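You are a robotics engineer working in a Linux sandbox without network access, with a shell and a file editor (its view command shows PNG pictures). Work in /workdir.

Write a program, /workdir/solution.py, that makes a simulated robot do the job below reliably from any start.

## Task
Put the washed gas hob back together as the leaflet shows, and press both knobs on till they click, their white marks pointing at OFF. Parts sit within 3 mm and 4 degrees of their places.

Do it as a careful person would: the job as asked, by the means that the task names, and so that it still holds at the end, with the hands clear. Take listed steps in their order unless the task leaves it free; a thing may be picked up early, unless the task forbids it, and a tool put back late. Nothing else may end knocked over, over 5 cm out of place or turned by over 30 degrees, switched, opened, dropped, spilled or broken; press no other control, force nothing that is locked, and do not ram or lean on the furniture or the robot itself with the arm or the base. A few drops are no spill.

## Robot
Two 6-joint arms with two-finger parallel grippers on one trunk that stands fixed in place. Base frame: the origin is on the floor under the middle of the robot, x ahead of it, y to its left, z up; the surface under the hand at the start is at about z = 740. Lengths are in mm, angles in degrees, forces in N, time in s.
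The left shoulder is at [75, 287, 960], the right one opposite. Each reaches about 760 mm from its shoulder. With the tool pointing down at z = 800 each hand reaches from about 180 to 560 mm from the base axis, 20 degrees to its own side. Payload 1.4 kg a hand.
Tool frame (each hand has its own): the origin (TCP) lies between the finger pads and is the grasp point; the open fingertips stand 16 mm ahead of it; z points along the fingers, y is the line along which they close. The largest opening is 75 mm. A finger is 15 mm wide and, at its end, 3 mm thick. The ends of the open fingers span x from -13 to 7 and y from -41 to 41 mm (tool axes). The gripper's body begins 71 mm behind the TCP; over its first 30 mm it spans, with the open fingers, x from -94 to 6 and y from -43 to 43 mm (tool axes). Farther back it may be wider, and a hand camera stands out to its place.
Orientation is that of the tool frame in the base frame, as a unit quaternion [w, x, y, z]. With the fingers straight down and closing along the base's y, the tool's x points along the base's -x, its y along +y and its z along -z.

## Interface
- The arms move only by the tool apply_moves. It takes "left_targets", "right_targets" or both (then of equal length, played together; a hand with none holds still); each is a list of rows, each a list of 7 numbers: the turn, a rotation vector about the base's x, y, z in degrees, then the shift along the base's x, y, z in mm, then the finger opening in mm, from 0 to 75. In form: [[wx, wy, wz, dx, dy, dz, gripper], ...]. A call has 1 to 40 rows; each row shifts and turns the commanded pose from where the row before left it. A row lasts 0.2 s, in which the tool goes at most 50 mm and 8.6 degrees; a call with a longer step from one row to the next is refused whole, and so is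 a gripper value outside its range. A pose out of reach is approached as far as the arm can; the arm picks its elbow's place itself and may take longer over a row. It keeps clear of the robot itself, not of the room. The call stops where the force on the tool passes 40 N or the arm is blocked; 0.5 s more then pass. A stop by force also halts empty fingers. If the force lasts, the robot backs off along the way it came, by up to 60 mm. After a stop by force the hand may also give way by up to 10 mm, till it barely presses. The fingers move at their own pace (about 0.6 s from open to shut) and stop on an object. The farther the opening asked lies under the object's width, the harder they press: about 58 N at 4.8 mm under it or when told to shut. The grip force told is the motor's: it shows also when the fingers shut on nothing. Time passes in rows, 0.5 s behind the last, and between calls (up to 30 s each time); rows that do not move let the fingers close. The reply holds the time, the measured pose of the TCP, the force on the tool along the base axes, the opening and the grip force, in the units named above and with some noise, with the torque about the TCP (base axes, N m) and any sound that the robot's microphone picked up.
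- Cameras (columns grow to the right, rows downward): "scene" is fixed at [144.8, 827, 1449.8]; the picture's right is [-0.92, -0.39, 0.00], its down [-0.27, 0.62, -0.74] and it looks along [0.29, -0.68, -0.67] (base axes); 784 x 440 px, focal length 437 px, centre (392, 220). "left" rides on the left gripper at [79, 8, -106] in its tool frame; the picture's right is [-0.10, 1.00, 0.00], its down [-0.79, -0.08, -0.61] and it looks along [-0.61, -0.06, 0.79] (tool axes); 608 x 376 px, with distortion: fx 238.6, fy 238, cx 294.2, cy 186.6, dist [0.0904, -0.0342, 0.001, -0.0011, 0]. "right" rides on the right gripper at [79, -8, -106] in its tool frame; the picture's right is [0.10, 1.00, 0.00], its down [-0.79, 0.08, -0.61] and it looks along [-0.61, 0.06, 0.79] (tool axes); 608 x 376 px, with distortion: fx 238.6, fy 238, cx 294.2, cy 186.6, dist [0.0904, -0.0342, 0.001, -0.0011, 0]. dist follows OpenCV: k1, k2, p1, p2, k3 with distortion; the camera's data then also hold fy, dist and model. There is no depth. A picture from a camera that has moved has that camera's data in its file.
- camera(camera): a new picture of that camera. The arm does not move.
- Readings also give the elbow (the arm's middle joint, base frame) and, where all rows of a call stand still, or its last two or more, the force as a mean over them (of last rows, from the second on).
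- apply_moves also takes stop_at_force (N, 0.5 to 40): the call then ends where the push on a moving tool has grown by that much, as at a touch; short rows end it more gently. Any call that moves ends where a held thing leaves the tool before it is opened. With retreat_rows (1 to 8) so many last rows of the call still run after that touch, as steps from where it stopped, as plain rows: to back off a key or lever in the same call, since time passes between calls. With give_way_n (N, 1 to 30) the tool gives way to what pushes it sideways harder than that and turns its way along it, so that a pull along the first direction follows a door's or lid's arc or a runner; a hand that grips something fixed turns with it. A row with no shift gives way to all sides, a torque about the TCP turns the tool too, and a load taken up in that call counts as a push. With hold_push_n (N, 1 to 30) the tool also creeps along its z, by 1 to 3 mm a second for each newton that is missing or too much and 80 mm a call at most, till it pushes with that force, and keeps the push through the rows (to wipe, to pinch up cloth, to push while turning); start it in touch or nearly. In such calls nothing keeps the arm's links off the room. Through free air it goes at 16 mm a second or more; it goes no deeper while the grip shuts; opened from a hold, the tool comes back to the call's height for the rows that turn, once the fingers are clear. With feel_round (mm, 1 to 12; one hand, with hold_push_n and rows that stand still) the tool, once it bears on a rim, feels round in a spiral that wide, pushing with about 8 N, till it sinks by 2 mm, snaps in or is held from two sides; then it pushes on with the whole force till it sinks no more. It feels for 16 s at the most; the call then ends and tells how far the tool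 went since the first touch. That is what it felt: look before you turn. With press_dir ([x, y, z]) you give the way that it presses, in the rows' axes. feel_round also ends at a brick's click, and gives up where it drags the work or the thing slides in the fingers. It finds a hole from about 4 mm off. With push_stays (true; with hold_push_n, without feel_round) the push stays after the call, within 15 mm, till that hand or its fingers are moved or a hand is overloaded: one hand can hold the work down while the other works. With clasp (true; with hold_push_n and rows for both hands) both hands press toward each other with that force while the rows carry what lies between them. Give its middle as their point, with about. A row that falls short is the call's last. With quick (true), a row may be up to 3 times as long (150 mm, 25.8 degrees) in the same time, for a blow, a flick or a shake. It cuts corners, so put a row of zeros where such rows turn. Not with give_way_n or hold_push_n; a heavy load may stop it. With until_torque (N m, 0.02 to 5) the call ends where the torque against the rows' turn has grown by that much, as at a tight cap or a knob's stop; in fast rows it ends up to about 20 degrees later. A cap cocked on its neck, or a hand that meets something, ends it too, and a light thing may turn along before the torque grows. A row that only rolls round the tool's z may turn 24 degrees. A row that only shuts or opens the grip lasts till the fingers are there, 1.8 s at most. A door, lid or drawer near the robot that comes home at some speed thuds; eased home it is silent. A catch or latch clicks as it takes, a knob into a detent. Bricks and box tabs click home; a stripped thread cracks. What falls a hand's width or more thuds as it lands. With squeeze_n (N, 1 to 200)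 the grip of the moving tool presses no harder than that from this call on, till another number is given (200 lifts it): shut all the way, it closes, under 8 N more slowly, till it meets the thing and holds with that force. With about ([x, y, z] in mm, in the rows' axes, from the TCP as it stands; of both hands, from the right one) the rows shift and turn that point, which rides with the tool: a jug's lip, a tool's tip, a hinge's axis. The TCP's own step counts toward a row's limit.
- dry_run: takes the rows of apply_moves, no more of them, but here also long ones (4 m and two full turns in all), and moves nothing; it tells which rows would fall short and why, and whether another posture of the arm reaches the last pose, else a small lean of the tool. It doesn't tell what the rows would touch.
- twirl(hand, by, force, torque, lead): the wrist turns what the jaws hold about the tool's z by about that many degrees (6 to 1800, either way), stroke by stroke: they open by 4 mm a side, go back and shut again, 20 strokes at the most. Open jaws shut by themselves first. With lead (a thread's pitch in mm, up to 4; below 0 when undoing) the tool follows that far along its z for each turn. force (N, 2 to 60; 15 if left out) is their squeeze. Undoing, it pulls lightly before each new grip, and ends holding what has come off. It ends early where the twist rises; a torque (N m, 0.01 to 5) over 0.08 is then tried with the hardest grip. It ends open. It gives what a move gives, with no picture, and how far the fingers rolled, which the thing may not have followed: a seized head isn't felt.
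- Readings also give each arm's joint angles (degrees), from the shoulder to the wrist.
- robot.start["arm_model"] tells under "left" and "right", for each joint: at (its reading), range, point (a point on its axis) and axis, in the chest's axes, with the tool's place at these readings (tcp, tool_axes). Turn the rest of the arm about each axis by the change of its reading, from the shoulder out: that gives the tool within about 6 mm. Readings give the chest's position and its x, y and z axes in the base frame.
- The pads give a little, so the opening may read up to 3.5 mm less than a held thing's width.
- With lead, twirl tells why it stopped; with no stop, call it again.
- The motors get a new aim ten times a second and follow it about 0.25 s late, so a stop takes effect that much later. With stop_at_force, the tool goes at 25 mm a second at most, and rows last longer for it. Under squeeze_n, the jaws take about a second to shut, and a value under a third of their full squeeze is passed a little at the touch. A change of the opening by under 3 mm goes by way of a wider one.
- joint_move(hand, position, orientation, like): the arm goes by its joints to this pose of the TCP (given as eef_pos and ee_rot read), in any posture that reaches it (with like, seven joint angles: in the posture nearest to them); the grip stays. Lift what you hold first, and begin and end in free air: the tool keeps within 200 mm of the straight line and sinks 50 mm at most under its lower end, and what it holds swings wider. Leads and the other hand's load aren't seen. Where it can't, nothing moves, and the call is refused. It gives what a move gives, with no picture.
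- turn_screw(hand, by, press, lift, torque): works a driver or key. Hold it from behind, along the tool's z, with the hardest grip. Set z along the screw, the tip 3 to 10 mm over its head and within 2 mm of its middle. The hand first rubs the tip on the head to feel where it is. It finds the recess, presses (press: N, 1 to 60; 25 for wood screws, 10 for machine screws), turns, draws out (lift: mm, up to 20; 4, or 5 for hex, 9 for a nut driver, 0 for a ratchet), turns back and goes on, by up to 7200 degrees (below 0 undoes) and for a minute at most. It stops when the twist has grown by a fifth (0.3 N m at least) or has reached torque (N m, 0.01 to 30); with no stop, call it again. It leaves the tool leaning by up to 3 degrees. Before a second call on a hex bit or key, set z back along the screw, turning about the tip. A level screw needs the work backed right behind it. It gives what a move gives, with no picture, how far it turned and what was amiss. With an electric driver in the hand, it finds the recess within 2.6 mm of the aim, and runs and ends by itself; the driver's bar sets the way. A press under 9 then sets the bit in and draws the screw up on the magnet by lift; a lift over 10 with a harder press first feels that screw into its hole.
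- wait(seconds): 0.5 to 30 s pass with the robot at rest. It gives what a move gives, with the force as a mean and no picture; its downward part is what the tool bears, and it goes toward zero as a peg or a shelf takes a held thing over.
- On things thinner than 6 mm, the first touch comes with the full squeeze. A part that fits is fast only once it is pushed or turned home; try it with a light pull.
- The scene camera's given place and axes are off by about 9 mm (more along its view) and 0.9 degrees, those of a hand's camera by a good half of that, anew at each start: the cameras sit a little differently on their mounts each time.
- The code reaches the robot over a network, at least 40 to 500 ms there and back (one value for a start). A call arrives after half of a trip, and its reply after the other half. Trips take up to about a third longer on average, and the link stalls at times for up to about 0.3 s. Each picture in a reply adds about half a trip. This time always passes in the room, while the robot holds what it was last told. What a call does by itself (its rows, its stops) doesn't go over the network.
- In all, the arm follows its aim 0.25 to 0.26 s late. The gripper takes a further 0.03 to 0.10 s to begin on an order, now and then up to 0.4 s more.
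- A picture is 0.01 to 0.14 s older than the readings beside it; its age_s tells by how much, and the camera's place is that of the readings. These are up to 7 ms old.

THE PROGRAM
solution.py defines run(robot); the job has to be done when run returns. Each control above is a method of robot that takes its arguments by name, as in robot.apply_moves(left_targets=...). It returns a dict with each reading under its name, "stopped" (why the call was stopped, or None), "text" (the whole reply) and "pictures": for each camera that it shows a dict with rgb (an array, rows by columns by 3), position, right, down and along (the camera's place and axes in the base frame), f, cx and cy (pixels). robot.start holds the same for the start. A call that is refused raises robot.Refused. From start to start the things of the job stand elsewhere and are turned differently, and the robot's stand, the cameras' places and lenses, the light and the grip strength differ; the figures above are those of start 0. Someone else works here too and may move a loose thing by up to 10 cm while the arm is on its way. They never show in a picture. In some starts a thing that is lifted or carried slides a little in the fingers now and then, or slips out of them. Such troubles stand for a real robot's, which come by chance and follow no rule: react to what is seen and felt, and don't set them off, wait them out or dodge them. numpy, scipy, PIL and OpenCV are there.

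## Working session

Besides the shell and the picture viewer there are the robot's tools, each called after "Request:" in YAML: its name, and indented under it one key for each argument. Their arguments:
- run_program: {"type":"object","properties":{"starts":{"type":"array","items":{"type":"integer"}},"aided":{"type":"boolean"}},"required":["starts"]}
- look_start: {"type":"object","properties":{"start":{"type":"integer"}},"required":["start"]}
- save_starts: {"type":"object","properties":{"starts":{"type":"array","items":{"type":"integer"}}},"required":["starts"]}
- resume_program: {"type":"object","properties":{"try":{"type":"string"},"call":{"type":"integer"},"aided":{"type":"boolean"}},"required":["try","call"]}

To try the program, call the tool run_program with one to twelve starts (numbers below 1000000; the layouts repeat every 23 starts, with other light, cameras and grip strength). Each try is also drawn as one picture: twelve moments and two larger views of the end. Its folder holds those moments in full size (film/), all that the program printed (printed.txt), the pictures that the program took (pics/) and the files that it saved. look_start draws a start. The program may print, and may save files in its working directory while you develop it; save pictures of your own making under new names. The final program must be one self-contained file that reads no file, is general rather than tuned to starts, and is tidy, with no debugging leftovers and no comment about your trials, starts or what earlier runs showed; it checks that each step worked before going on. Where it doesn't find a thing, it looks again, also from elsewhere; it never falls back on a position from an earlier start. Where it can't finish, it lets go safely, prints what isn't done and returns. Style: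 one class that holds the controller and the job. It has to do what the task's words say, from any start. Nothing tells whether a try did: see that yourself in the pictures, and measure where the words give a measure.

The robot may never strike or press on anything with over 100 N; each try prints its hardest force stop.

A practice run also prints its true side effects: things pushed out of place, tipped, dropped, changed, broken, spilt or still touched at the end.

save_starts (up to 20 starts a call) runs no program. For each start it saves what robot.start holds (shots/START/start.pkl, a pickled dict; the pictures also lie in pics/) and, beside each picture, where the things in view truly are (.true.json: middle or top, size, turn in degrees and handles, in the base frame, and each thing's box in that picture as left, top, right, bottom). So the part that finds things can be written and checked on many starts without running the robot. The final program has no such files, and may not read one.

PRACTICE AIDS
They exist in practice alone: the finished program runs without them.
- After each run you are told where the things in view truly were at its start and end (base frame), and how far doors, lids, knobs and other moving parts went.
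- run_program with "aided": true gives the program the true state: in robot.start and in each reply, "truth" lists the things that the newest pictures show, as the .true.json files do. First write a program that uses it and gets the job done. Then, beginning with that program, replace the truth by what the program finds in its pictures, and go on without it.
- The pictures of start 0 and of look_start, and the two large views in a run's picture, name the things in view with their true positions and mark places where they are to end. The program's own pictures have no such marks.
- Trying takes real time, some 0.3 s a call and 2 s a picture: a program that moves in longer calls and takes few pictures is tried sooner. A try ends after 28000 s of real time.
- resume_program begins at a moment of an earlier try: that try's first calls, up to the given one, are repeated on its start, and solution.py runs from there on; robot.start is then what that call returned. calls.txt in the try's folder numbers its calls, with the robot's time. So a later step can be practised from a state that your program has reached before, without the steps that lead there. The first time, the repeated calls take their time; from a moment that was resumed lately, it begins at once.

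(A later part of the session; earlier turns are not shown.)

```bash
cd /workdir; cat dev/arm.py dev/models.py; cat dev/debug.py dev/build.py dev/usedev.sh dev/ed.py
```

```text
from geo import *
# ---------------------------------------------------------------- the arms

DOWN = np.diag([-1.0, 1.0, -1.0])
SHOULDER_OFFSET, UPPER_ARM, FOREARM, FOREARM_CRANK, WRIST = 20.0, 264.0, 252.2, np.radians(13.76), 74.0
WRIST_TO_TCP = np.array([44.0, 0.0, 167.0])
# The elbow is kept well bent, since a stretched arm is unsteady and falls short of its readings.
JOINT_LOW, JOINT_HIGH = np.radians([[-100, -30, 31, -88, -88, -118], [100, 118, 168, 88, 88, 118]])


def facing(azimuth, tilt):
    """The tool's axes: pointing down, then tilted forward and swung to the azimuth."""
    return rot([0, 0, np.radians(azimuth)]) @ rot([0, -np.radians(tilt), 0]) @ DOWN


def forward(shoulder, q):
    """The tool's pose at joint angles q (swing, shoulder, elbow, pitch, roll, twist)."""
    bends = np.array([q[1], q[1] + q[2] - FOREARM_CRANK, q[1] + q[2] + q[3]])
    links = np.array([UPPER_ARM, FOREARM, WRIST])
    swing = rot([0, 0, q[0]])
    axes = swing @ rot([0, bends[2] - np.pi, 0]) @ rot([q[4], 0, 0]) @ rot([0, 0, q[5]]) @ DOWN
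    wrist = swing @ [SHOULDER_OFFSET + links @ np.sin(bends), 0, links @ np.cos(bends)]
    return pose(shoulder + wrist + axes @ WRIST_TO_TCP, axes)


def inverse(shoulder, tool):
    """The joint angles for a pose of the tool; beyond reach, the elbow's falls under its range."""
    x, y, z = tool[:3, 3] - tool[:3, :3] @ WRIST_TO_TCP - shoulder
    swing = np.arctan2(y, x)
    m = rot([0, 0, -swing]) @ tool[:3, :3] @ DOWN
    pitch = np.pi + np.arctan2(m[0, 2], m[2, 2])
    out, up = np.hypot(x, y) - SHOULDER_OFFSET - WRIST * np.sin(pitch), z - WRIST * np.cos(pitch)
    cosine = (out * out + up * up - UPPER_ARM ** 2 - FOREARM ** 2) / (2 * UPPER_ARM * FOREARM)
    bend = np.arccos(np.clip(cosine, -1, 1))
    lift = np.arctan2(out, up) - np.arctan2(FOREARM * np.sin(bend), UPPER_ARM + FOREARM * np.cos(bend))
    elbow = bend + FOREARM_CRANK - max(cosine - 1, 0)
    return np.array([swing, lift, elbow, pitch - lift - elbow, -np.arcsin(m[1, 2]), np.arctan2(m[1, 0], m[1, 1])])


# An arm's calibration: what lies between its readings and the truth, with the values and spreads expected.
OFFSETS, SAG, PLAY, BASE, MOUNT, LOCAL, LENGTH = (*[slice(6 * i, 6 * i + 6) for i in range(6)], 36)
EXPECTED = np.r_[np.zeros(12), np.radians([-.15, 0, 0, 0, -.07, 0]), np.zeros(18), -2.0]
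DOUBT = np.r_[np.radians([1, 1, 1, 3.5, 3.5, 3.5]), np.radians([0, .3, .3, .5, .3, 0]), np.radians([.08, .03, .03, .08, .08, .1]),
              30, 30, 10, np.radians([1, 1, 6]), 3.5, 3.5, 8, np.radians([.5, .5, .5]),
              .5, .5, .5, np.radians([.12, .12, .12]), 3.0]
SURPRISE = np.r_[np.zeros(18), 3, 3, 0, np.radians([0, 0, .7]), np.zeros(6), 3, 3, 3, np.radians([.4, .4, .4]), 0]
PLAY_WIDTH = np.radians(.15)
STIFFNESS = np.array([80, 80, 80, 10, 10, 10]) * 1000.0      # N mm for each radian that a joint is off its aim


def levers(q):
    """A measure of the arm's own weight on each joint."""
    upper, fore, hand = np.sin([q[1], q[1] + q[2] - FOREARM_CRANK, q[1] + q[2] + q[3]])
    return np.array([0, upper + fore + .4 * hand, fore + .4 * hand, hand, np.sin(q[4]), 0])


def friction_lag(q):
    """By how much each moving joint trails its aim."""
    return np.radians([.24, .17 + .33 * levers(q)[1], .33, .47, .43, .38])


def yielding(q, point):
    """How far the joints give way for each newton that pulls this point of the tool down."""
    return -(forward(0, q)[2, :3] @ jacobian(lambda angles: forward(0, angles) @ pose(point), q)[:3]) / STIFFNESS


def droop(q, play, x):
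    """By how much the true joint angles lie above their readings."""
    return x[OFFSETS] + x[SAG] * levers(q) + x[PLAY] * play


def true_tool(arm, q, x):
    """The tool's true pose at the joint readings q, by the calibration x."""
    tool = forward(0, q + droop(q, arm.play, x)) @ pose((0, 0, x[LENGTH]))
    return nudged(pose(arm.shoulder), x[BASE]) @ nudged(tool, x[LOCAL])


def joints_for(arm, tool):
    """The joint readings at which the tool truly has this pose."""
    x = arm.calibration
    tool = inv(nudged(pose(arm.shoulder), x[BASE])) @ tool @ inv(nudged(pose((0, 0, x[LENGTH])), x[LOCAL]))
    q = inverse(0, tool)
    return q - droop(q - x[OFFSETS], arm.play, x)


def rates_of(arm, frame):
    """How a frame that rides on the tool shifts and turns with each joint, along and about the world's axes."""
    axes = (true_tool(arm, arm.q, arm.calibration) @ frame)[:3, :3]
    return np.kron(np.eye(2), axes) @ jacobian(lambda q: true_tool(arm, q, arm.calibration) @ frame, arm.q)


def room_in_joints(q):
    """Degrees from the nearest joint limit."""
    return np.degrees(np.minimum(q - JOINT_LOW, JOINT_HIGH - q).min(-1))


FINGERTIP, PAD = 16.4, np.array([-1.0, 0.0, 10.0])
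HAND_BODY = solid(box(HAND, (-94, 7), (-66, 66), (-102, -57), pitch=80))
BODY_FRONT, BODY_SIDE, BODY_TOP = 162, 450, 863         # the plate that carries the arms
BODY = solid(box(HAND, (-100, BODY_FRONT + 5), (-BODY_SIDE, BODY_SIDE), (820, BODY_TOP + 2), pitch=500))


@lru_cache(maxsize=200)
def fingers(opening):
    tip = [(6, 0, 16.4), (6, 2.6, 16.4), (-6.1, 0, 15.4), (6, 7.4, -10.8), (6, 0, -10.8), (-20, 1, -2)]
    root = [(-6.1, 0, 15.4), (6, 7.4, -10.8), (6, 0, -10.8), (6, 22.4, -46.4), (6, 24.2, -59), (6, 3, -59),
            (-48.5, 1.5, -23), (-66, 3, -38), (-66, 3, -59)]
    return solid(*[hull(HAND, [(x, side * (y + opening / 2), z) for x, y, z in corners])
                   for side in (1, -1) for corners in (tip, root)])


def hand_balls(arm, opening):
    """Balls (x, y, z, radius) that stand for the hand; the first twelve make the ends of the fingers."""
    finger = [(5, 1.5, 15, 1.5), (-6, 1.5, 15, 1.5), (4, 3, 3, 2.5), (-17, 2, 6, 2), (2, 4, -10, 4), (-27, 2, -3, 2),
              (0, 8, -24, 7), (-3, 12, -42, 10), (-38, 3, -13, 3), (-48, 3, -23, 3), (-64, 4, -40, 4)]
    body = [(x, y, z, 12) for x in (-84, -44, -4) for y in (-54, -18, 18, 54) for z in (-70, -95)]
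    return np.array([(x, side * (y + opening / 2), z, r) for x, y, z, r in finger for side in (1, -1)] + body
                    + [(*arm.mount[:3, 3] + [9, 0, -13], 22), (40, 0, -110, 16), (-44, 0, -130, 42), (-44, 0, -175, 42)])


def wrist_ball(q):
    """The ball, in the tool's frame, that stands for the motor ahead of the wrist."""
    return [*(rot([0, 0, -q[5]]) @ [60, 0, 0] @ DOWN - WRIST_TO_TCP), 48]


def grasp_pose(kind, at, azimuth, tilt, grip):
    """The tool's pose for gripping a part whose underside is at this point."""
    axes, t = facing(0, tilt), np.radians(tilt)
    spot = pose(at, yaw=azimuth) @ pose((*grip[:2], kind.tip), rot([np.radians(grip[2]), 0, 0]))
    return spot @ pose((-(axes @ PAD)[0], 0, FINGERTIP * np.cos(t) + 6 * abs(np.sin(t))), axes)
from geo import *
# ---------------------------------------------------------------- the hob and its parts

TABLE, PLATE_HEIGHT = 740.0, 51.0
HOB_HALF = np.array([190.0, 122.5])

# The hob's frame: the origin in the middle of its plate, x to the right and y to the back, as in the leaflet.
BURNERS = [(-93.0, 36.0), (93.0, 36.0)]
SPINDLES = [(-93.0, -86.0), (93.0, -86.0)]
SOCKETS = np.array([(x + 66 * i, y + 66 * j) for x, y in BURNERS for i, j in ((1, 1), (-1, 1), (-1, -1), (1, -1))])
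HOB = solid(box(PLATE, (-187, 187), (-120, 120), (-39, 0), pitch=9),
            *[lathe(METAL, [(24, 0), (24, 17.5), (22.5, 19), (bore + 1, 19), (bore, 18), (bore, 0)], at, (2, 3, 5))
              for at, bore in zip(BURNERS, (16.2, 11.55))],
            *[lathe(BLACK, [(9.3, 0), (9.3, 6.4), (5.1, 6.4), (5.1, 0)], at) for at in SOCKETS],
            *[lathe([METAL, METAL, BRASS, BRASS], [(12.4, 0), (11, 7), (3, 7), (3, 21.7), (0, 21.7)], at)
              for at in SPINDLES])

RING = solid(lathe([BLACK, BLACK, GLOSS, BLACK, GLOSS, BLACK],
                   [(25.1, 0), (51.7, 0), (56, 16), (52.8, 16), (48.9, 3), (25.1, 3), (25.1, 0)], faint=(6,)))
BEZEL = solid(lathe(METAL, [(13, 0), (20, 0), (19, 9), (13, 9), (13, 0)], faint=(0,)))
KNOB = solid(lathe(BLACK, [(0, 0), (16.85, 0), (15.7, 17.35), (0, 17.35)]),
             hull(BLACK, [(i * x, j * y, z) for i in (1, -1) for j in (1, -1) for x, y, z in (
                 (5.35, 13.7, 17.35), (4.15, 14.9, 17.35), (5.35, 13.7, 28.6), (4.15, 14.9, 28.6), (4.15, 13.7, 29.8))], 1.5),
             box(WHITE, (-2.15, 2.15), (1.9, 13.65), (29.25, 30), pitch=1.2))
SUPPORT = solid(*[body for yaw in range(0, 360, 90) for body in (
    box(BLACK, (-69.6, 69.6), (62.3, 69.6), (25.4, 33.6), yaw, pitch=4),
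    box(BLACK, (-3, 3), (34.6, 69.3), (35.3, 49.5), yaw),
    lathe(BLACK, [(0, 0), (2.5, 0), (3.9, 2), (3.9, 25.4)], apply(pose(yaw=yaw), (66, 66, 0))[:2], faint=(3,)))])


def crown(radius, spigot, bore):
    return solid(lathe(BRASS, [(bore, 0), (spigot, 0), (spigot, 8.2), (radius, 8.2), (radius, 19), (bore, 19), (bore, 0)],
                       faint=(0, 2)))


def cap(radius, spigot):
    return solid(lathe(BLACK, [(0, 0), (spigot, 0), (spigot, 7.1), (radius, 7.1), (radius, 14.8), (.6 * radius, 15.8),
                               (0, 16.5)], faint=(2, 5)))


def kind(name, model, weight, seats, level, engage, width, tip, grips=((0, 0, 0),), period=0):
    """One kind of part, with its weight in newtons.

    seats, level: where its underside belongs, in the hob's frame.
    engage: how far above that it first meets its seat.
    width, tip, grips: its width between the fingers, how high the fingertips stand over its underside,
        and the spots where it can be gripped (ahead and to the left of its middle, as the hand faces; the hand's roll).
    period: the turn after which it looks the same; 0 for a round part.
    """
    return SimpleNamespace(name=name, model=model, weight=weight, seats=[pose((*at, level)) for at in seats],
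                           engage=engage, width=width, tip=tip, grips=grips, period=period, height=model.points[:, 2].max(),
                           radius=np.hypot(*model.points[:, :2].T).max(), brass="crown" in name,
                           opening=min(width + (22 if width > 10 else 16), 75))


KINDS = [
    kind("drip ring", RING, 1.1, BURNERS, 0, 19, 3.5, 5.5, grips=((0, 51.4, -15), (0, -51.4, 15))),
    kind("large burner crown", crown(29, 15.2, 12.7), 1.5, BURNERS[:1], 11, 8, 58, 7),
    kind("small burner crown", crown(22, 10.5, 8.4), 1.0, BURNERS[1:], 11, 8, 44, 9.7),
    kind("large burner cap", cap(29.3, 12), 1.6, BURNERS[:1], 23, 7, 59, 7.8),
    kind("small burner cap", cap(22.3, 7.6), 1.0, BURNERS[1:], 23, 7, 45, 7.8),
    kind("pan support", SUPPORT, 4.4, BURNERS, 0, 6.5, 6, 32, grips=((-47, 0, 0),), period=90),
    kind("knob bezel", BEZEL, 0.3, SPINDLES, 0, 7, 40, 1.5),
    kind("hob knob", KNOB, 0.4, SPINDLES, 9, 13, 33, 5, period=360),
]


def hob_guesses(view, camera, others):
    """Poses of the hob in the camera that would explain eight dark spots as its sockets."""
    spots = dark_spots(view, others)
    rays = np.c_[spots, np.ones(len(spots))] @ camera[:3, :3].T
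    flat = (rays[:, 0] + 1j * rays[:, 1]) * (camera[2, 3] - TABLE - PLATE_HEIGHT) / np.maximum(-rays[:, 2], .05)
    sockets, matches = SOCKETS @ [1, 1j], {}
    for i, j in np.argwhere(np.abs(np.abs(flat[:, None] - flat) - 135) < 35):
        for k in range(4):
            laid = flat[i] + (sockets - sockets[k]) * (flat[j] - flat[i]) / (sockets[(k + 1) % 4] - sockets[k])
            gaps = np.abs(laid[:, None] - flat)
            nearest = tuple(np.where(gaps.min(1) < 20, gaps.argmin(1), -1))
            matches[nearest] = max(np.maximum(1 - (gaps.min(1) / 25) ** 2, 0).sum(), matches.get(nearest, 0))
    guesses = []
    for nearest in map(np.array, sorted(matches, key=matches.get, reverse=True)[:4]):
        if (nearest >= 0).sum() >= 4:
            points = np.c_[SOCKETS, np.full(8, 4.0)][nearest >= 0]
            _, turn, at = cv2.solvePnP(points, spots[nearest[nearest >= 0]], np.eye(3), None, flags=cv2.SOLVEPNP_SQPNP)
            guess = pose(at.ravel(), rot(turn.ravel()))
            guesses += [guess, guess @ pose((0, 2 * BURNERS[0][1], 0), yaw=180)]
    return guesses


def mark_fits(view, place):
    """Whether the picture allows a knob's white mark to be on that end of its bar where this pose has it."""
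    p = apply(place, [[(x, end * y, 30) for x in (-1, 0, 1) for y in (5, 8, 11)] for end in (1, -1)])
    here, opposite = sample(view.grey, pixels(view, p[..., :2] / p[..., 2:])).mean(1)
    return here > opposite - 10


def colour_fits(view, kind, place, others):
    """Whether the picture shows this kind's colour where the part would be."""
    if kind.model is SUPPORT:
        return True
    steps = np.linspace(-1.5, 1.5, 21) * kind.radius
    p = apply(place, [(x, y, kind.height / 2) for x in steps for y in steps])
    xy = p[:, :2] / np.maximum(p[:, 2:], 1)
    xy = xy[in_frame(view, pixels(view, xy))]
    own, other = cast_all([(kind.model, place)], xy)[0], cast_all(others, xy)[0]
    if (own < other).sum() < 5 or np.isinf(own).sum() < 5:
        return False
    rgb = sample(view.rgb, pixels(view, xy)[None])[0]
    red, green, blue = np.median(rgb[own < other], axis=0) / np.percentile(rgb[np.isinf(own)], 70, axis=0)
    if kind.model is BEZEL and green < .4 or kind.model is KNOB and green > .55:
        return False
    return kind.brass == (red - blue > .16 * (red + blue) + .03)
"""Development wrapper: logs, overlays, checkpoints."""
import sys,pickle,time,traceback,os,json
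sys.path.insert(0,'/workdir/dev')
import job
from job import *
from util import draw
np.set_printoptions(precision=1,suppress=True,linewidth=200)
class Spy:
    def __init__(s,robot): s.r=robot; s.n=0; s.start=robot.start; s.Refused=robot.Refused; s.truth=None; s.t=0; s.last=None; s.log=None
    def __getattr__(s,k):
        f=getattr(s.r,k)
        def g(**a):
            r=f(**a); s.n+=1; s.truth=r.get('truth') or s.truth; s.t=r.get('t',s.t)
            if k=='camera': s.pic=r['pictures'][a['camera']]
            else:
                s.last=r
                ex=[l for l in r['text'].split('\n') if not l.startswith(('t:','left_','right_','chest','stops so far','left joints','right joints'))]
                if ex and s.log: s.log('  REPLY',ex)
            return r
        return g
def d6(a,b):
    d=offset(a,b); return '[%.1f %.1f %.1f | %.1f %.1f %.1f]'%(*d[:3],*np.degrees(d[3:]))
class Dbg(HobAssembly):
    KEEP=True
    def new_arm(s,*a): return None if s.resumed else super().new_arm(*a)
    def __init__(s,robot,resume=None):
        s.resumed=resume; s.target=None; s.stop=None; s.f=open('log.txt','w'); s.t0=time.time(); s.nv=0; s.rec=[]; os.makedirs('v',exist_ok=True); s.quiet=False
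        robot=Spy(robot); robot.log=s.log; super().__init__(robot)
        if resume: s.restore('/workdir/runs/%s/v/state%d.pkl'%resume,resume[1])
    def log(s,*a): print('%d %.0f'%(s.robot.n,s.robot.t),*a,file=s.f,flush=True)
    def look(s,arm):
        x0=arm.calibration.copy(); v=super().look(arm); s.nv+=1; v.n=s.nv; s.view=v
        h=getattr(v,'hob',None)
        inn=d6(true_tool(arm,v.q,x0),true_tool(arm,v.q,arm.calibration))
        s.log('look',v.n,arm.name,'hob',h and '%.2f %d'%(h.share,h.count),'innov',inn)
        if s.KEEP:
            cv2.imwrite('v/%03d.png'%v.n,np.asarray(s.robot.pic['rgb'])[...,::-1])
            pickle.dump(dict(lens={k:w for k,w in s.robot.pic.items() if k!='rgb'},camera=v.camera,tool=v.tool,width=arm.width,hob=s.hob,arm=arm.name,q=v.q,play=arm.play,truth=s.robot.truth,
                parts=[(KINDS.index(p.kind) if False else [k.name for k in KINDS].index(p.kind.name),v.camera@v.tool@arm.grip if p is arm.load else p.place,p is arm.load,p.seat) for p in s.parts]),open('v/%03d.pkl'%v.n,'wb'))
        return v
    def drive(s,arm,w,pace=24,free=True):
        a=s.tool(arm); q0=arm.q; b0=arm.bias; super().drive(arm,w,pace,free); s.rec.append(dict(n=s.robot.n,side=arm.side,q0=q0,w=w,bias=b0,aim=inverse(0,arm.command),q=arm.q,pace=pace,free=free,load=arm.load and arm.load.kind.name,at=arm.load and arm.grip[:3,3])); g=true_tool(arm,w[-1],arm.calibration)
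        if pace<18: s.log('  drive' if free else '  press',(g-a)[:3,3],'err',(s.tool(arm)-g)[:3,3],'bias',np.degrees(arm.bias),*(() if free else ('F',np.array(s.robot.last[arm.name+'_ft_force']))))
    def trim(s,arm,frame,shift,turn=None):
        s.log('  trim',shift,turn and round(turn,1)); super().trim(arm,frame,shift,turn)
    def cross(s,arm,goal):
        super().cross(arm,goal); s.log('  cross',arm.name,goal[:3,3],'err',(s.tool(arm)-goal)[:3,3])
    def set_fingers(s,arm,o):
        a=s.tool(arm); super().set_fingers(arm,o); s.log('  fingers',o,arm.width,'moved',(s.tool(arm)-a)[:3,3])
    def examine(s,view,kind,place,others,*a,**k):
        f=super().examine(view,kind,place,others,*a,**k)
        s.ex=getattr(s,'ex',[])[-8:]+[f]
        if not s.quiet: s.log('  examine',kind.name,'q %.2f share %.2f n %d'%(f.quality,f.share,f.count),d6(place,f.place))
        return f
    def collect(s,*a,**k):
        s.quiet=True; t=time.time(); n=len(s.parts); super().collect(*a,**k); s.quiet=False
        for p in s.parts[n:]: s.log('  found',p.kind.name,p.place[:3,3],'yaw %.0f q %.2f'%(yaw_of(p.place),p.quality))
        s.log('collect %.1fs'%(time.time()-t),'missing',[k.name for k in KINDS if s.missing(k)])
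    def plan(s,part,seat):
        t=time.time(); p=super().plan(part,seat)
        s.log('PLAN',part.kind.name,p.arm.name,'grip',p.grip,'tilt',p.tilt,'az %.0f -> %.0f'%(wrap(yaw_of(part.place)+p.bearing),wrap(yaw_of(p.target)+p.bearing)),'cost %.1f'%p.cost,'final' if p.final else 'RELAY',p.target[:3,3],'%.1fs'%(time.time()-t)); return p
    def track_load(s,view):
        arm=view.arm; g=arm.grip; g0=arm.first_grip; s.quiet=True; s.ex=[]; super().track_load(view); s.quiet=False
        s.log('  load q','%.2f'%s.ex[0].quality,'%.2f'%max([0]+[f.quality for f in s.ex[1:]]),'SLID' if g0 is not arm.first_grip else '',d6(g0,arm.grip),'' if s.target is None else 'off '+d6(s.target,s.tool(arm)@arm.grip))
    def insert(s,arm,target):
        s.target=target; s.log('PUT',arm.load.kind.name,True); super().insert(arm,target); s.target=None
    def lay_down(s,arm,target):
        s.target=target; s.log('PUT',arm.load.kind.name,False); super().lay_down(arm,target); s.target=None
    def press_home(s,arm):
        r=super().press_home(arm); s.log('PRESSED',r,s.robot.last.get(arm.name+'_mean force')); return r
    def recover(s,arm):
        s.log('RECOVER',arm.name,arm.load and arm.load.kind.name,arm.width); super().recover(arm)
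    def search(s,kind,near=None):
        s.log('SEARCH',kind.name,near); super().search(kind,near)
    def advance(s,kind,index):
        try: return super().advance(kind,index)
        except RuntimeError as e: s.log('TROUBLE',e); raise
    def pick(s,part,plan):
        s.target=None; super().pick(part,plan)
    def is_seated(s,arm,part,target):
        r=super().is_seated(arm,part,target); s.log('SEATED',part.kind.name,r,d6(target,part.place)); return r
    def install(s,kind,index):
        s.save(); s.log('INSTALL',kind.name,index,'real %.0f cpu %.0f'%(time.time()-s.t0,time.process_time())); pickle.dump(s.rec,open('rec.pkl','wb'))
        if s.stop is not None and kind.name==s.stop: raise KeyboardInterrupt
        return super().install(kind,index)
    def save(s):
        names=[k.name for k in KINDS]
        st=dict(arms=[{k:v for k,v in vars(a).items()} for a in s.arms],parts=[{**vars(p),'kind':names.index(p.kind.name)} for p in s.parts],hob=s.hob,front=s.front,spots=s.spots,wall=s.wall)
        if all(a.load is None for a in s.arms): pickle.dump(st,open('v/state%d.pkl'%s.robot.n,'wb'))
    def restore(s,path,n):
        st=pickle.load(open(path,'rb')); s.robot.n=n
        s.arms=[SimpleNamespace(**{'finger_sightings':9,'astray':False,**a}) for a in st['arms']]; s.parts=[SimpleNamespace(**{'flat':p['seat'] is None,**p,'kind':KINDS[p['kind']]}) for p in st['parts']]
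        s.hob,s.front,s.spots,s.wall=st['hob'],st['front'],st['spots'],st.get('wall',-460)
def run(robot,stop=None):
    d=Dbg(robot); d.stop=stop
    try: d.run()
    except KeyboardInterrupt: pass
    except Exception: d.log(traceback.format_exc()); print(traceback.format_exc()[-600:])
    d.log('END real %.0fs cpu %.0f'%(time.time()-d.t0,time.process_time())); pickle.dump(d.rec,open('rec.pkl','wb'))
    for a in d.arms: d.log(a.name,np.degrees(a.calibration[:18]).round(2).tolist(),a.calibration[18:21],np.degrees(a.calibration[21:24]),a.calibration[24:27],a.calibration[36])
"""Concatenates the sources into the self-contained solution.py."""
import re
HEAD='''"""Puts a gas hob back together with two soft arms.

The hand cameras fit edge models of the hob and its parts to each picture. The hob also serves as the
calibration target that tells where each hand truly is. Every part is picked, lined up over its seat by
sight, lowered and checked, in the order of the leaflet; the knobs are pressed on till they click.
"""
'''
parts=[re.sub(r'^from (geo|arm|models) import \*\n','',open(f'/workdir/dev/{n}.py').read(),flags=re.M).strip('\n') for n in ('geo','models','arm','job')]
open('/workdir/solution.py','w').write(HEAD+'\n\n\n'.join(parts)+'\n')
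cat > /workdir/solution.py <<'F'
import sys; sys.path.insert(0,'/workdir/dev'); import debug
def run(robot): debug.run(robot,stop=None)
F
class Ed:
    def __init__(s,f): s.f='/workdir/dev/'+f; s.s=open(s.f).read()
    def sub(s,a,b):
        assert s.s.count(a)==1,(s.s.count(a),a); s.s=s.s.replace(a,b); return s
    def between(s,a,b,new):
        assert s.s.count(a)==1,(s.s.count(a),a); i=s.s.index(a); j=s.s.index(b,i); s.s=s.s[:i]+new+s.s[j:]; return s
    def save(s): open(s.f,'w').write(s.s)
```

```bash
cd /workdir; cat dev/geo.py
```

```text
from functools import lru_cache
from types import SimpleNamespace

import cv2
import numpy as np
from scipy.spatial import ConvexHull, cKDTree
from scipy.spatial.transform import Rotation

# ---------------------------------------------------------------- poses (4 x 4 matrices, mm)


def unit(v):
    return v / np.maximum(np.linalg.norm(v, axis=-1, keepdims=True), 1e-12)


def rot(vector):
    """Rotation matrix of a rotation vector in radians."""
    return cv2.Rodrigues(np.asarray(vector, float))[0]


def rotvec(matrix):
    return Rotation.from_matrix(matrix).as_rotvec()


def pose(at=(0, 0, 0), turn=None, yaw=0.0):
    out = np.eye(4)
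    out[:3, :3] = rot([0, 0, np.radians(yaw)]) if turn is None else turn
    out[:3, 3] = at
    return out


def inv(p):
    return pose(-p[:3, :3].T @ p[:3, 3], p[:3, :3].T)


def apply(p, points):
    return np.asarray(points, float) @ p[:3, :3].T + p[:3, 3]


def lifted(p, height):
    return pose((0, 0, height)) @ p


def nudged(p, step):
    """The pose shifted by step[:3] and turned by step[3:], both in its own axes."""
    return p @ pose(step[:3], rot(step[3:6]))


def offset(a, b):
    """The step that nudges pose a to pose b."""
    d = inv(a) @ b
    return np.r_[d[:3, 3], rotvec(d[:3, :3])]


def yaw_of(p):
    return np.degrees(np.arctan2(p[1, 0] - p[0, 1], p[0, 0] + p[1, 1]))


def lean_of(p):
    return np.degrees(np.arccos(np.clip(p[2, 2], -1, 1)))


def wrap(angle, period=360.0):
    return (angle + period / 2) % period - period / 2


def jacobian(place_of, x):
    """How the pose place_of(x) is nudged by each element of x."""
    place = place_of(x)
    return np.array([offset(place, place_of(x + step)) for step in np.eye(len(x)) * 1e-5]).T * 1e5


def spread(mm, degrees):
    """Information matrix of a pose with these standard deviations along and about its axes."""
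    return np.diag(1 / np.r_[np.ones(3) * mm, np.radians(np.ones(3) * degrees)] ** 2)


# ---------------------------------------------------------------- solid models

BLACK, GLOSS, BRASS, METAL, PLATE, WHITE, HAND, NOTHING = range(8)
SHADE = np.array([0, 1, 1, 2, 2, 3, 0, 2])      # the surfaces ranked by brightness


def lathe(tone, profile, at=(0, 0), faint=()):
    """A turned body of one tone, or one a stretch. The (r, z) profile runs counter-clockwise; faint corners show no edge."""
    return SimpleNamespace(tone=tone, profile=np.array(profile, float), at=np.array(at, float), faint=faint)


def hull(tone, corners, pitch=3.0):
    """A convex body around these corners."""
    return SimpleNamespace(tone=tone, corners=np.array(corners, float), pitch=pitch)


def box(tone, xs, ys, zs, yaw=0.0, pitch=3.0):
    return hull(tone, apply(pose(yaw=yaw), [(x, y, z) for x in xs for y in ys for z in zs]), pitch)


def solid(*bodies):
    """Joins bodies to a model: faces to cast rays on, and points with tangents along its edges."""
    cones, planes, points, tangents = [], [], [], []
    for body in bodies:
        if hasattr(body, "profile"):
            for i, (r, z) in enumerate(body.profile):
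                if r > 0 and i not in body.faint:
                    a = np.linspace(0, 2 * np.pi, int(16 + 1.5 * r + .01), endpoint=False) + .1
                    points.append(np.c_[body.at[0] + r * np.cos(a), body.at[1] + r * np.sin(a), z + 0 * a])
                    tangents.append(np.c_[-np.sin(a), np.cos(a), 0 * a])
            tones = np.broadcast_to(body.tone, len(body.profile) - 1)
            cones += [[*body.at, *a, *b, tone] for a, b, tone in zip(body.profile, body.profile[1:], tones)]
            continue
        shell = ConvexHull(body.corners)
        planes.append((np.unique(shell.equations.round(6), axis=0), body.tone))
        edges = {tuple(sorted(set(shell.simplices[i]) & set(shell.simplices[j])))
                 for i, near in enumerate(shell.neighbors) for j in near
                 if shell.equations[i, :3] @ shell.equations[j, :3] < .999}
        for a, b in (body.corners[list(e)] for e in sorted(edges)):
            count = int(np.linalg.norm(b - a) / body.pitch + .51)
            points.append(a + (b - a) * (np.arange(count)[:, None] + .5) / max(count, 1))
            tangents.append(np.tile(unit(b - a), (count, 1)))
    points = np.vstack(points)
    centre = (points.min(0) + points.max(0)) / 2
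    return SimpleNamespace(cones=np.array(cones).reshape(-1, 7), planes=planes, points=points, centre=centre,
                           tangents=np.vstack(tangents), radius=np.linalg.norm(points - centre, axis=1).max() + 3)


def edges_of(model, eye):
    """Points and tangents of the model's edges and of its outlines as seen from eye."""
    points, tangents = [model.points], [model.tangents]
    for x, y, r0, z0, r1, z1, _ in model.cones[model.cones[:, 5] - model.cones[:, 3] > 2.2]:
        cosine = (r0 + (r1 - r0) * (eye[2] - z0) / (z1 - z0)) / np.hypot(eye[0] - x, eye[1] - y)
        if abs(cosine) < 1:
            count = int((z1 - z0) / 1.5 + .01)
            share = (np.arange(count)[:, None] + .5) / count
            for a in np.arctan2(eye[1] - y, eye[0] - x) + np.arccos(cosine) * np.array([-1, 1]):
                low = np.array([x + r0 * np.cos(a), y + r0 * np.sin(a), z0])
                high = np.array([x + r1 * np.cos(a), y + r1 * np.sin(a), z1])
                points.append(low + share * (high - low))
                tangents.append(np.tile(unit(high - low), (count, 1)))
    return np.vstack(points), np.vstack(tangents)


def cast(model, eye, rays):
    """For each ray from eye: how many ray lengths away it meets the model, and the tone there."""
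    depth, tone = np.full(len(rays), np.inf), np.full(len(rays), NOTHING)
    near = np.linalg.norm(np.cross(unit(rays), model.centre - eye), axis=1) < model.radius
    if not near.any():
        return depth, tone
    rays, hits, tones = rays[near], [], []
    with np.errstate(divide="ignore", invalid="ignore"):
        if len(model.cones):
            x, y, r0, z0, r1, z1, cone_tones = model.cones.T
            dx, dy, dz = rays.T[:, :, None]
            ex, ey, ez = eye[0] - x, eye[1] - y, eye[2] - z0
            flat = z1 == z0
            slope = (r1 - r0) / np.where(flat, 1, z1 - z0)
            r = r0 + slope * ez
            a, b = dx * dx + dy * dy - (slope * dz) ** 2, dx * ex + dy * ey - slope * dz * r
            root = np.sqrt(b * b - a * (ex * ex + ey * ey - r * r))
            t = np.where(flat, -ez / dz, (-b - np.sign(z1 - z0) * root) / a)
            share = np.where(flat, (np.hypot(ex + t * dx, ey + t * dy) - r0) / (r1 - r0), (ez + t * dz) / (z1 - z0))
            hits.append(np.where((t > 0) & (share >= 0) & (share <= 1), t, np.inf))
            tones += list(cone_tones)
        for planes, plane_tone in model.planes:
            rate = rays @ planes[:, :3].T
            t = -(planes[:, :3] @ eye + planes[:, 3]) / rate
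            enter, leave = np.where(rate < 0, t, -np.inf).max(1), np.where(rate >= 0, t, np.inf).min(1)
            hits.append(np.where((enter < leave) & (enter > 0), enter, np.inf)[:, None])
            tones.append(plane_tone)
    hits = np.hstack(hits)
    depth[near] = hits.min(1)
    tone[near] = np.where(np.isfinite(depth[near]), np.array(tones, int)[hits.argmin(1)], NOTHING)
    return depth, tone


def cast_all(things, xy):
    """Depth and tone at these image-plane points; things are (model, pose in the camera) pairs."""
    rays = np.c_[xy, np.ones(len(xy))]
    depth, tone = np.full(len(xy), np.inf), np.full(len(xy), NOTHING)
    for model, place in things:
        d, t = cast(model, inv(place)[:3, 3], rays @ place[:3, :3])
        tone, depth = np.where(d < depth, t, tone), np.minimum(d, depth)
    return depth, tone


# ---------------------------------------------------------------- fitting models to pictures


def camera_pose(picture):
    u, _, vt = np.linalg.svd(np.array([picture["right"], picture["down"], picture["along"]]).T)
    return pose(picture["position"], u @ vt)


def develop(picture):
    """A picture made ready for measuring: a grey plane, one in which even gleaming brass is dark, and the lens."""
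    rgb = cv2.GaussianBlur(np.asarray(picture["rgb"], np.float32), (0, 0), .6)
    light = np.maximum(np.percentile(rgb[:len(rgb) // 2], 75, axis=(0, 1)), .6 * np.percentile(rgb, 90, axis=(0, 1)))
    rgb *= 140 / np.maximum(light, 20).astype(np.float32)
    return SimpleNamespace(rgb=rgb, grey=rgb @ np.float32([.3, .5, .2]), blue=rgb @ np.float32([-.6, -.15, 1]),
                           f=np.array([picture["f"], picture.get("fy", picture["f"])]),
                           centre=np.array([picture["cx"], picture["cy"]]), dist=picture.get("dist", np.zeros(5)))


def pixels(view, xy):
    """Pixel places of image-plane points (x / z, y / z)."""
    k1, k2, p1, p2, k3 = view.dist
    x, y = xy[..., 0], xy[..., 1]
    r2 = np.minimum(x * x + y * y, 2.6)
    scale = 1 + r2 * (k1 + r2 * (k2 + r2 * k3))
    bent = np.stack([x * scale + 2 * p1 * x * y + p2 * (r2 + 2 * x * x),
                     y * scale + 2 * p2 * x * y + p1 * (r2 + 2 * y * y)], -1)
    return bent * view.f + view.centre


def unbend(view, uv):
    """Image-plane points of pixel places."""
    xy = (uv - view.centre) / view.f
    for _ in range(8):
        xy = xy + .9 * (uv - pixels(view, xy)) / view.f
    return xy


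def in_frame(view, uv, margin=3):
    return ((uv > margin) & (uv < np.array(view.grey.shape[::-1]) - 1 - margin)).all(-1)


def sample(plane, uv):
    return cv2.remap(plane, uv.astype(np.float32), None, cv2.INTER_LINEAR, borderMode=cv2.BORDER_REPLICATE)


def flatten(place, points, tangents):
    """Image-plane places and normals of edge points, and their depths."""
    p, t = apply(place, points), tangents @ place[:3, :3].T
    xy = p[:, :2] / np.maximum(p[:, 2:], 1)
    along = unit(t[:, :2] - xy * t[:, 2:])
    return xy, np.c_[-along[:, 1], along[:, 0]], p[:, 2]


def visible_edges(view, model, place, others, clearance=3.0):
    """The model's edge points that the camera sees, with the sense of the contrast expected across them."""
    points, tangents = edges_of(model, inv(place)[:3, 3])
    xy, normals, z = flatten(place, points, tangents)
    index = np.flatnonzero((z > 20) & in_frame(view, pixels(view, xy)))
    xy, normals, z = xy[index], normals[index] / view.f[0], z[index]
    sides = np.vstack([xy - .7 * normals, xy + .7 * normals])
    depth, tone = (a.reshape(2, -1) for a in cast_all([(model, place), *others], sides))
    own = cast_all([(model, place)], np.vstack([xy, sides]))[0].reshape(3, -1)
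    wide = np.vstack([xy - clearance * normals, xy + clearance * normals])
    cover = cast_all(others, wide)[0].reshape(2, -1)
    sense = np.sign(SHADE[tone[1]] - SHADE[tone[0]])
    keep = (own[0] > z - .8) & (np.abs(own[1:] - z).min(0) < 4 + z / 40) & (cover.min(0) > z - 2)
    keep &= (depth.max(0) > z - 4) & (SHADE[tone].max(0) > 0)
    index = index[keep]
    return SimpleNamespace(index=index, points=points[index], tangents=tangents[index], sense=sense[keep],
                           brass=((tone == BRASS).any(0) & (SHADE[tone].min(0) > 0))[keep],
                           sure=np.where((sense == 0) | (SHADE[tone].max(0) < 2), .3, 1)[keep])


def share_in_frame(view, model, place):
    return in_frame(view, pixels(view, flatten(place, model.points, model.tangents)[0])).mean()


def share_in_sight(view, model, place, others):
    """The share of the model's edges in the picture that these other things leave in sight."""
    left, whole = (len(visible_edges(view, model, place, things).points) for things in (others, ()))
    return left / max(whole, 1)


def edge_profiles(view, edges, place, reach):
    """The contrast in the expected sense along each edge point's normal, at half-pixel steps."""
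    xy, normals, _ = flatten(place, edges.points, edges.tangents)
    steps = np.arange(-2 * reach - 2, 2 * reach + 3) / 2
    uv = pixels(view, xy[:, None] + normals[:, None] * steps[:, None] / view.f[0])
    values = np.where(edges.brass[:, None], sample(view.blue, uv), sample(view.grey, uv))
    slope = (values[:, 2:] - values[:, :-2]) * in_frame(view, uv[:, 1:-1], 0)
    return xy, normals, steps[1:-1], np.where(edges.sense[:, None] == 0, np.abs(slope), slope * edges.sense[:, None])


def match_edges(view, edges, place, reach):
    """Where each edge lies in the picture (image plane), its normal, and the weight of that find."""
    xy, normals, steps, slope = edge_profiles(view, edges, place, reach)
    left, mid, right = slope[:, :-2], slope[:, 1:-1], slope[:, 2:]
    merit = np.where((mid >= left) & (mid > right) & (mid > 2.5), np.sqrt(np.abs(mid)), 0)
    merit *= np.exp(-.5 * (steps[1:-1] / (.7 * reach)) ** 2)
    best = np.arange(len(xy)), merit.argmax(1)
    bend = np.minimum(left[best] - 2 * mid[best] + right[best], -1e-6)
    shift = steps[1:-1][best[1]] + np.clip(.25 * (left[best] - right[best]) / bend, -.5, .5)
    weight = (merit[best] > 0) * np.clip(mid[best] / 14, 0, 1) * np.where(edges.sense == 0, .6, 1)
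    return xy + normals * shift[:, None] / view.f[0], normals, weight


def edge_errors(view, place, points, found, normals):
    """Pixel distances from model points to their finds, and their rates with a nudge of the pose."""
    p = apply(place, points)
    xy = p[:, :2] / p[:, 2:]
    rate = np.c_[normals, -(normals * xy).sum(1)] * view.f[0] / p[:, 2:] @ place[:3, :3]
    return ((found - xy) * normals).sum(1) * view.f[0], np.c_[rate, np.cross(points, rate)]


def fit(view, model, place, prior, others=(), reaches=(8, 5, 3, 2, 2), start=None):
    """Fits the model's pose in the camera to the picture's edges, held to `place` by the information `prior`.

    Gives the pose, the information that the picture adds, and the share and count of edge points that agree.
    """
    now = place if start is None else start
    failed = SimpleNamespace(place=now, info=np.zeros((6, 6)), share=0.0, count=0, seen=0)
    for reach in reaches:
        edges = visible_edges(view, model, now, others)
        if len(edges.points) < 8:
            return failed
        found, normals, weight = match_edges(view, edges, now, reach)
        swell = 0.0     # blur moves every dark-to-light edge a little toward one side
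        for scale in np.array([.6, .4, .3, .25]) * reach:
            error, rate = edge_errors(view, now, edges.points, found, normals)
            error, rate = error - swell * edges.sense, np.c_[rate, edges.sense]
            w = weight / (1 + (error / scale) ** 2) ** 2 * .25 / scale ** 2
            info = rate.T @ (rate * w[:, None])
            info[6, 6] += 25
            pull = rate.T @ (w * error) + np.r_[prior @ offset(now, place), -25 * swell]
            step = np.linalg.solve(info + np.pad(prior, (0, 1)), pull)
            now, swell = nudged(now, step), swell + step[6]
    agree = (np.abs(error) < 1) & (weight > .15)
    return SimpleNamespace(place=now, info=info[:6, :6] - np.outer(info[6, :6], info[6, :6]) / info[6, 6],
                           share=np.average(agree, weights=edges.sure), count=agree.sum(), seen=len(agree))


def slopes(view, others, brass):
    """The picture's brightness slopes, cut to a length under 1, and zero where these known things are in sight."""
    smooth = cv2.GaussianBlur(view.blue if brass else view.grey, (0, 0), 1.0)
    slope = np.dstack([cv2.Sobel(smooth, cv2.CV_32F, 1, 0), cv2.Sobel(smooth, cv2.CV_32F, 0, 1)]) / 8
    slope /= np.sqrt((slope ** 2).sum(2, keepdims=True) + 2.0 ** 2)
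    return cv2.copyMakeBorder((slope * uncovered(view, others)[..., None])[1:-1, 1:-1], 1, 1, 1, 1, cv2.BORDER_CONSTANT)


def uncovered(view, things):
    """A mask of the pixels in which none of these things is in sight."""
    rows, columns = view.grey.shape
    uv = np.stack(np.meshgrid(np.arange(1.5, columns, 4), np.arange(1.5, rows, 4)), -1)
    free = np.isinf(cast_all(things, unbend(view, uv.reshape(-1, 2)))[0]).reshape(uv.shape[:2])
    return cv2.erode(cv2.resize(np.uint8(free), (columns, rows), interpolation=cv2.INTER_NEAREST), np.ones((5, 5)))


def scan(view, slope, model, place, span):
    """Slides the model over the plane it stands on. Gives how well it matches at best (up to 1), and that pose."""
    edges = visible_edges(view, model, place, ())
    if len(edges.points) < 16:
        return 0.0, place
    some = np.linspace(0, len(edges.points) - 1, 56).astype(int)
    normals, sense = flatten(place, edges.points[some], edges.tangents[some])[1], edges.sense[some]
    steps = np.arange(-span, span, np.linalg.norm(place[:3, 3]) / 110)
    shifts = np.stack(np.meshgrid(steps, steps), -1).reshape(-1, 2)
    p = np.float32(apply(place, edges.points[some]) + (shifts @ place[:3, :2].T)[:, None])
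    found = sample(slope, pixels(view, p[..., :2] / np.maximum(p[..., 2:], 1)))
    across = found[..., 0] * normals[:, 0] + found[..., 1] * normals[:, 1]
    along = found[..., 1] * normals[:, 0] - found[..., 0] * normals[:, 1]
    score = np.average(across * np.where(sense == 0, across, np.abs(across) * sense) - along ** 2, 1, edges.sure[some])
    return score.max(), place @ pose((*shifts[score.argmax()], 0))


def dark_spots(view, others):
    """Image-plane places of the most marked small spots that are darker than all around them."""
    light, depths = np.log(view.grey + 10), []
    for radius in (4, 6, 9, 13, 18):
        circle = cv2.circle(np.zeros((2 * radius + 1,) * 2, np.uint8), (radius, radius), radius, 1)
        depths.append(cv2.erode(cv2.GaussianBlur(light, (0, 0), 1), circle) - cv2.GaussianBlur(light, (0, 0), radius / 4))
    depth = cv2.GaussianBlur(np.max(depths, axis=0), (0, 0), 1) * uncovered(view, others)
    rows, columns = np.nonzero((depth == cv2.dilate(depth, np.ones((11, 11)))) & (depth > .15))
    return unbend(view, np.c_[columns, rows][np.argsort(-depth[rows, columns])[:40]])
```

Request:
run_program:
  starts: [24,26,31,40,63]
  aided: true

```text
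start 24: the program ran to its end; ended at 813 s after 386 calls; force stops 0; side effects: none; picture: runs/032_start24/film.png
truly, at the start (base frame, mm): gas hob middle [615.0, -40.0, 776.0], turned -90.0 degrees; drip ring middle [502.0, 332.0, 748.0], turned 124.0 degrees; large burner crown middle [454.0, -301.0, 749.0], turned -87.0 degrees; large burner cap middle [415.0, 124.0, 748.0], turned -103.0 degrees; pan support middle [682.0, 289.0, 765.0], turned -86.0 degrees; knob bezel middle [452.0, 44.0, 744.0], turned -98.0 degrees; drip ring middle [532.0, -424.0, 748.0], turned -154.0 degrees; small burner crown middle [471.0, 207.0, 749.0], turned -41.0 degrees; small burner cap middle [405.0, -175.0, 748.0], turned -85.0 degrees; pan support middle [755.0, -386.0, 765.0], turned 138.0 degrees; knob bezel middle [443.0, -111.0, 744.0], turned -106.0 degrees; hob knob middle [441.0, -29.0, 755.0], turned 88.0 degrees; hob knob middle [556.0, -313.0, 755.0], turned 22.0 degrees
truly, at the end (base frame, mm): gas hob middle [615.0, -40.0, 776.0], turned -90.0 degrees; drip ring middle [650.0, 52.0, 798.0], turned 116.0 degrees; large burner crown middle [649.0, 53.0, 811.0], turned -46.0 degrees; large burner cap middle [649.0, 53.0, 822.0], turned -138.0 degrees; pan support middle [648.0, 54.0, 815.0], turned -90.0 degrees; knob bezel middle [527.0, 52.0, 794.0], turned -129.0 degrees; drip ring middle [650.0, -132.0, 798.0], turned -104.0 degrees; small burner crown middle [649.0, -133.0, 811.0], turned -61.0 degrees; small burner cap middle [649.0, -133.0, 822.0], turned -84.0 degrees; pan support middle [650.0, -132.0, 815.0], turned -180.0 degrees; knob bezel middle [528.0, -133.0, 794.0], turned -95.0 degrees; hob knob middle [527.0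, 53.0, 814.0], turned -89.0 degrees; hob knob middle [527.0, -133.0, 814.0], turned -89.0 degrees
Trying again: the large burner cap is not where it was
The hob is put together.

start 26: the program ran to its end; ended at 719 s after 343 calls; force stops 0; side effects: none; picture: runs/032_start26/film.png
truly, at the start (base frame, mm): gas hob middle [492.0, 12.0, 776.0], turned -95.0 degrees; drip ring middle [441.0, 365.0, 748.0], turned -48.0 degrees; large burner crown middle [267.0, -249.0, 749.0], turned -94.0 degrees; large burner cap middle [275.0, 190.0, 748.0], turned -79.0 degrees; pan support middle [632.0, 351.0, 765.0], turned 159.0 degrees; knob bezel middle [291.0, 15.0, 744.0], turned -83.0 degrees; drip ring middle [301.0, -388.0, 748.0], turned 165.0 degrees; small burner crown middle [303.0, 304.0, 749.0], turned 151.0 degrees; small burner cap middle [264.0, -162.0, 748.0], turned -105.0 degrees; pan support middle [502.0, -358.0, 765.0], turned -121.0 degrees; knob bezel middle [303.0, -51.0, 744.0], turned -105.0 degrees; hob knob middle [280.0, 89.0, 755.0], turned 78.0 degrees; hob knob middle [342.0, -278.0, 755.0], turned -45.0 degrees; potato middle [480.0, 790.0, 937.0], turned 90.0 degrees
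truly, at the end (base frame, mm): gas hob middle [492.0, 12.0, 776.0], turned -95.0 degrees; drip ring middle [535.0, 102.0, 798.0], turned -81.0 degrees; large burner crown middle [534.0, 102.0, 811.0], turned -40.0 degrees; large burner cap middle [534.0, 102.0, 822.0], turned -5.0 degrees; pan support middle [535.0, 102.0, 815.0], turned 175.0 degrees; knob bezel middle [412.0, 113.0, 794.0], turned -38.0 degrees; drip ring middle [519.0, -83.0, 798.0], turned -127.0 degrees; small burner crown middle [518.0, -83.0, 811.0], turned 115.0 degrees; small burner cap middle [518.0, -83.0, 822.0], turned -150.0 degrees; pan support middle [518.0, -83.0, 815.0], turned -95.0 degrees; knob bezel middle [397.0, -72.0, 794.0], turned -120.0 degrees; hob knob middle [412.0, 113.0, 814.0], turned -93.0 degrees; hob knob middle [396.0, -73.0, 814.0], turned -94.0 degrees
The hob is put together.

start 31: the program ran to its end; ended at 799 s after 365 calls; force stops 0; side effects: none; picture: runs/032_start31/film.png
truly, at the start (base frame, mm): gas hob middle [621.0, -15.0, 776.0], turned -90.0 degrees; drip ring middle [484.0, 339.0, 748.0], turned -165.0 degrees; large burner crown middle [430.0, -268.0, 749.0], turned -96.0 degrees; large burner cap middle [402.0, 188.0, 748.0], turned 7.0 degrees; pan support middle [659.0, 299.0, 765.0], turned -108.0 degrees; knob bezel middle [442.0, 89.0, 744.0], turned 140.0 degrees; drip ring middle [492.0, -433.0, 748.0], turned -106.0 degrees; small burner crown middle [502.0, 224.0, 749.0], turned 45.0 degrees; small burner cap middle [444.0, -186.0, 748.0], turned -61.0 degrees; pan support middle [676.0, -326.0, 765.0], turned 101.0 degrees; knob bezel middle [417.0, -103.0, 744.0], turned 169.0 degrees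; hob knob middle [433.0, 11.0, 755.0], turned 160.0 degrees; hob knob middle [527.0, -304.0, 755.0], turned 165.0 degrees
truly, at the end (base frame, mm): gas hob middle [621.0, -15.0, 776.0], turned -90.0 degrees; drip ring middle [657.0, 78.0, 798.0], turned 175.0 degrees; large burner crown middle [656.0, 78.0, 811.0], turned -56.0 degrees; large burner cap middle [657.0, 78.0, 822.0], turned 37.0 degrees; pan support middle [656.0, 78.0, 815.0], turned -90.0 degrees; knob bezel middle [533.0, 79.0, 794.0], turned 129.0 degrees; drip ring middle [656.0, -107.0, 798.0], turned -43.0 degrees; small burner crown middle [656.0, -108.0, 811.0], turned 65.0 degrees; small burner cap middle [656.0, -108.0, 822.0], turned -26.0 degrees; pan support middle [656.0, -107.0, 815.0], turned 90.0 degrees; knob bezel middle [533.0, -108.0, 794.0], turned 158.0 degrees; hob knob middle [533.0, 79.0, 814.0], turned -91.0 degrees; hob knob middle [533.0, -107.0, 814.0], turned -90.0 degrees
Trying again: the small burner cap is not where it was
The hob is put together.

start 40: the program ran to its end; ended at 1138 s after 495 calls; force stops 0; side effects: none; picture: runs/032_start40/film.png
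truly, at the start (base frame, mm): gas hob middle [418.0, 102.0, 776.0], turned -84.0 degrees; drip ring middle [282.0, 421.0, 748.0], turned -98.0 degrees; large burner crown middle [227.0, -213.0, 749.0], turned -91.0 degrees; large burner cap middle [203.0, 219.0, 748.0], turned 8.0 degrees; pan support middle [479.0, 424.0, 765.0], turned 54.0 degrees; knob bezel middle [232.0, 148.0, 744.0], turned -90.0 degrees; drip ring middle [221.0, -347.0, 748.0], turned 159.0 degrees; small burner crown middle [212.0, 315.0, 749.0], turned 89.0 degrees; small burner cap middle [312.0, -217.0, 748.0], turned -81.0 degrees; pan support middle [545.0, -281.0, 765.0], turned 100.0 degrees; knob bezel middle [222.0, 90.0, 744.0], turned -1.0 degrees; hob knob middle [219.0, 18.0, 755.0], turned -73.0 degrees; hob knob middle [381.0, -262.0, 755.0], turned -137.0 degrees; leaflet middle [683.0, 48.0, 873.0], turned -92.0 degrees
truly, at the end (base frame, mm): gas hob middle [418.0, 102.0, 776.0], turned -84.0 degrees; drip ring middle [442.0, 196.0, 798.0], turned -166.0 degrees; large burner crown middle [442.0, 198.0, 811.0], turned 136.0 degrees; large burner cap middle [442.0, 198.0, 822.0], turned -77.0 degrees; pan support middle [443.0, 197.0, 815.0], turned 6.0 degrees; knob bezel middle [320.0, 186.0, 794.0], turned -144.0 degrees; drip ring middle [461.0, 13.0, 798.0], turned -91.0 degrees; small burner crown middle [461.0, 12.0, 811.0], turned 114.0 degrees; small burner cap middle [461.0, 13.0, 822.0], turned -75.0 degrees; pan support middle [462.0, 13.0, 815.0], turned 96.0 degrees; knob bezel middle [340.0, 0.0, 794.0], turned 56.0 degrees; hob knob middle [321.0, 185.0, 814.0], turned -84.0 degrees; hob knob middle [340.0, 0.0, 814.0], turned -84.0 degrees
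Trying again: the left arm was stopped: left hand out of reach, approached as far as the arm can
Trying again: the large burner cap is not where it was
Trying again: the fingers closed to 6.5 mm on the large burner cap
Trying again: the large burner cap is not where it was
Trying again: the large burner cap is not where it was
Trying again: the left arm was stopped: left hand out of reach, approached as far as the arm can
The hob is put together.

start 63: the program ran to its end; ended at 2583 s after 594 calls; force stops 0; side effects: none; picture: runs/032_start63/film.png
truly, at the start (base frame, mm): gas hob middle [418.0, 102.0, 776.0], turned -84.0 degrees; drip ring middle [282.0, 421.0, 748.0], turned -98.0 degrees; large burner crown middle [227.0, -213.0, 749.0], turned -91.0 degrees; large burner cap middle [203.0, 219.0, 748.0], turned 8.0 degrees; pan support middle [479.0, 424.0, 765.0], turned 54.0 degrees; knob bezel middle [232.0, 148.0, 744.0], turned -90.0 degrees; drip ring middle [221.0, -347.0, 748.0], turned 159.0 degrees; small burner crown middle [212.0, 315.0, 749.0], turned 89.0 degrees; small burner cap middle [312.0, -217.0, 748.0], turned -81.0 degrees; pan support middle [545.0, -281.0, 765.0], turned 100.0 degrees; knob bezel middle [222.0, 90.0, 744.0], turned -1.0 degrees; hob knob middle [219.0, 18.0, 755.0], turned -73.0 degrees; hob knob middle [381.0, -262.0, 755.0], turned -137.0 degrees; leaflet middle [683.0, 48.0, 873.0], turned -92.0 degrees
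truly, at the end (base frame, mm): gas hob middle [418.0, 102.0, 776.0], turned -84.0 degrees; drip ring middle [282.0, 421.0, 748.0], turned -98.0 degrees; large burner crown middle [227.0, -213.0, 749.0], turned -91.0 degrees; large burner cap middle [203.0, 219.0, 748.0], turned 8.0 degrees; pan support middle [479.0, 424.0, 765.0], turned 54.0 degrees; knob bezel middle [232.0, 148.0, 744.0], turned -90.0 degrees; drip ring middle [221.0, -347.0, 748.0], turned 159.0 degrees; small burner crown middle [212.0, 315.0, 749.0], turned 89.0 degrees; small burner cap middle [312.0, -217.0, 748.0], turned -81.0 degrees; pan support middle [545.0, -281.0, 765.0], turned 100.0 degrees; knob bezel middle [222.0, 90.0, 744.0], turned -1.0 degrees; hob knob middle [219.0, 18.0, 755.0], turned -73.0 degrees; hob knob middle [381.0, -262.0, 755.0], turned -137.0 degrees
Trying again: a drip ring is not to be found
Trying again: a drip ring is not to be found
Trying again: a drip ring is not to be found
Trying again: a drip ring is not to be found
Trying again: a drip ring is not to be found
Trying again: a drip ring is not to be found
Trying again: a drip ring is not to be found
Trying again: a drip ring is not to be found
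Trying again: a drip ring is not to be found
Trying again: a drip ring is not to be found
Not in place: drip ring, drip ring, large burner crown, small burner crown, large burner cap, small burner cap, pan support, pan support, knob bezel, knob bezel, hob knob, hob knob
```

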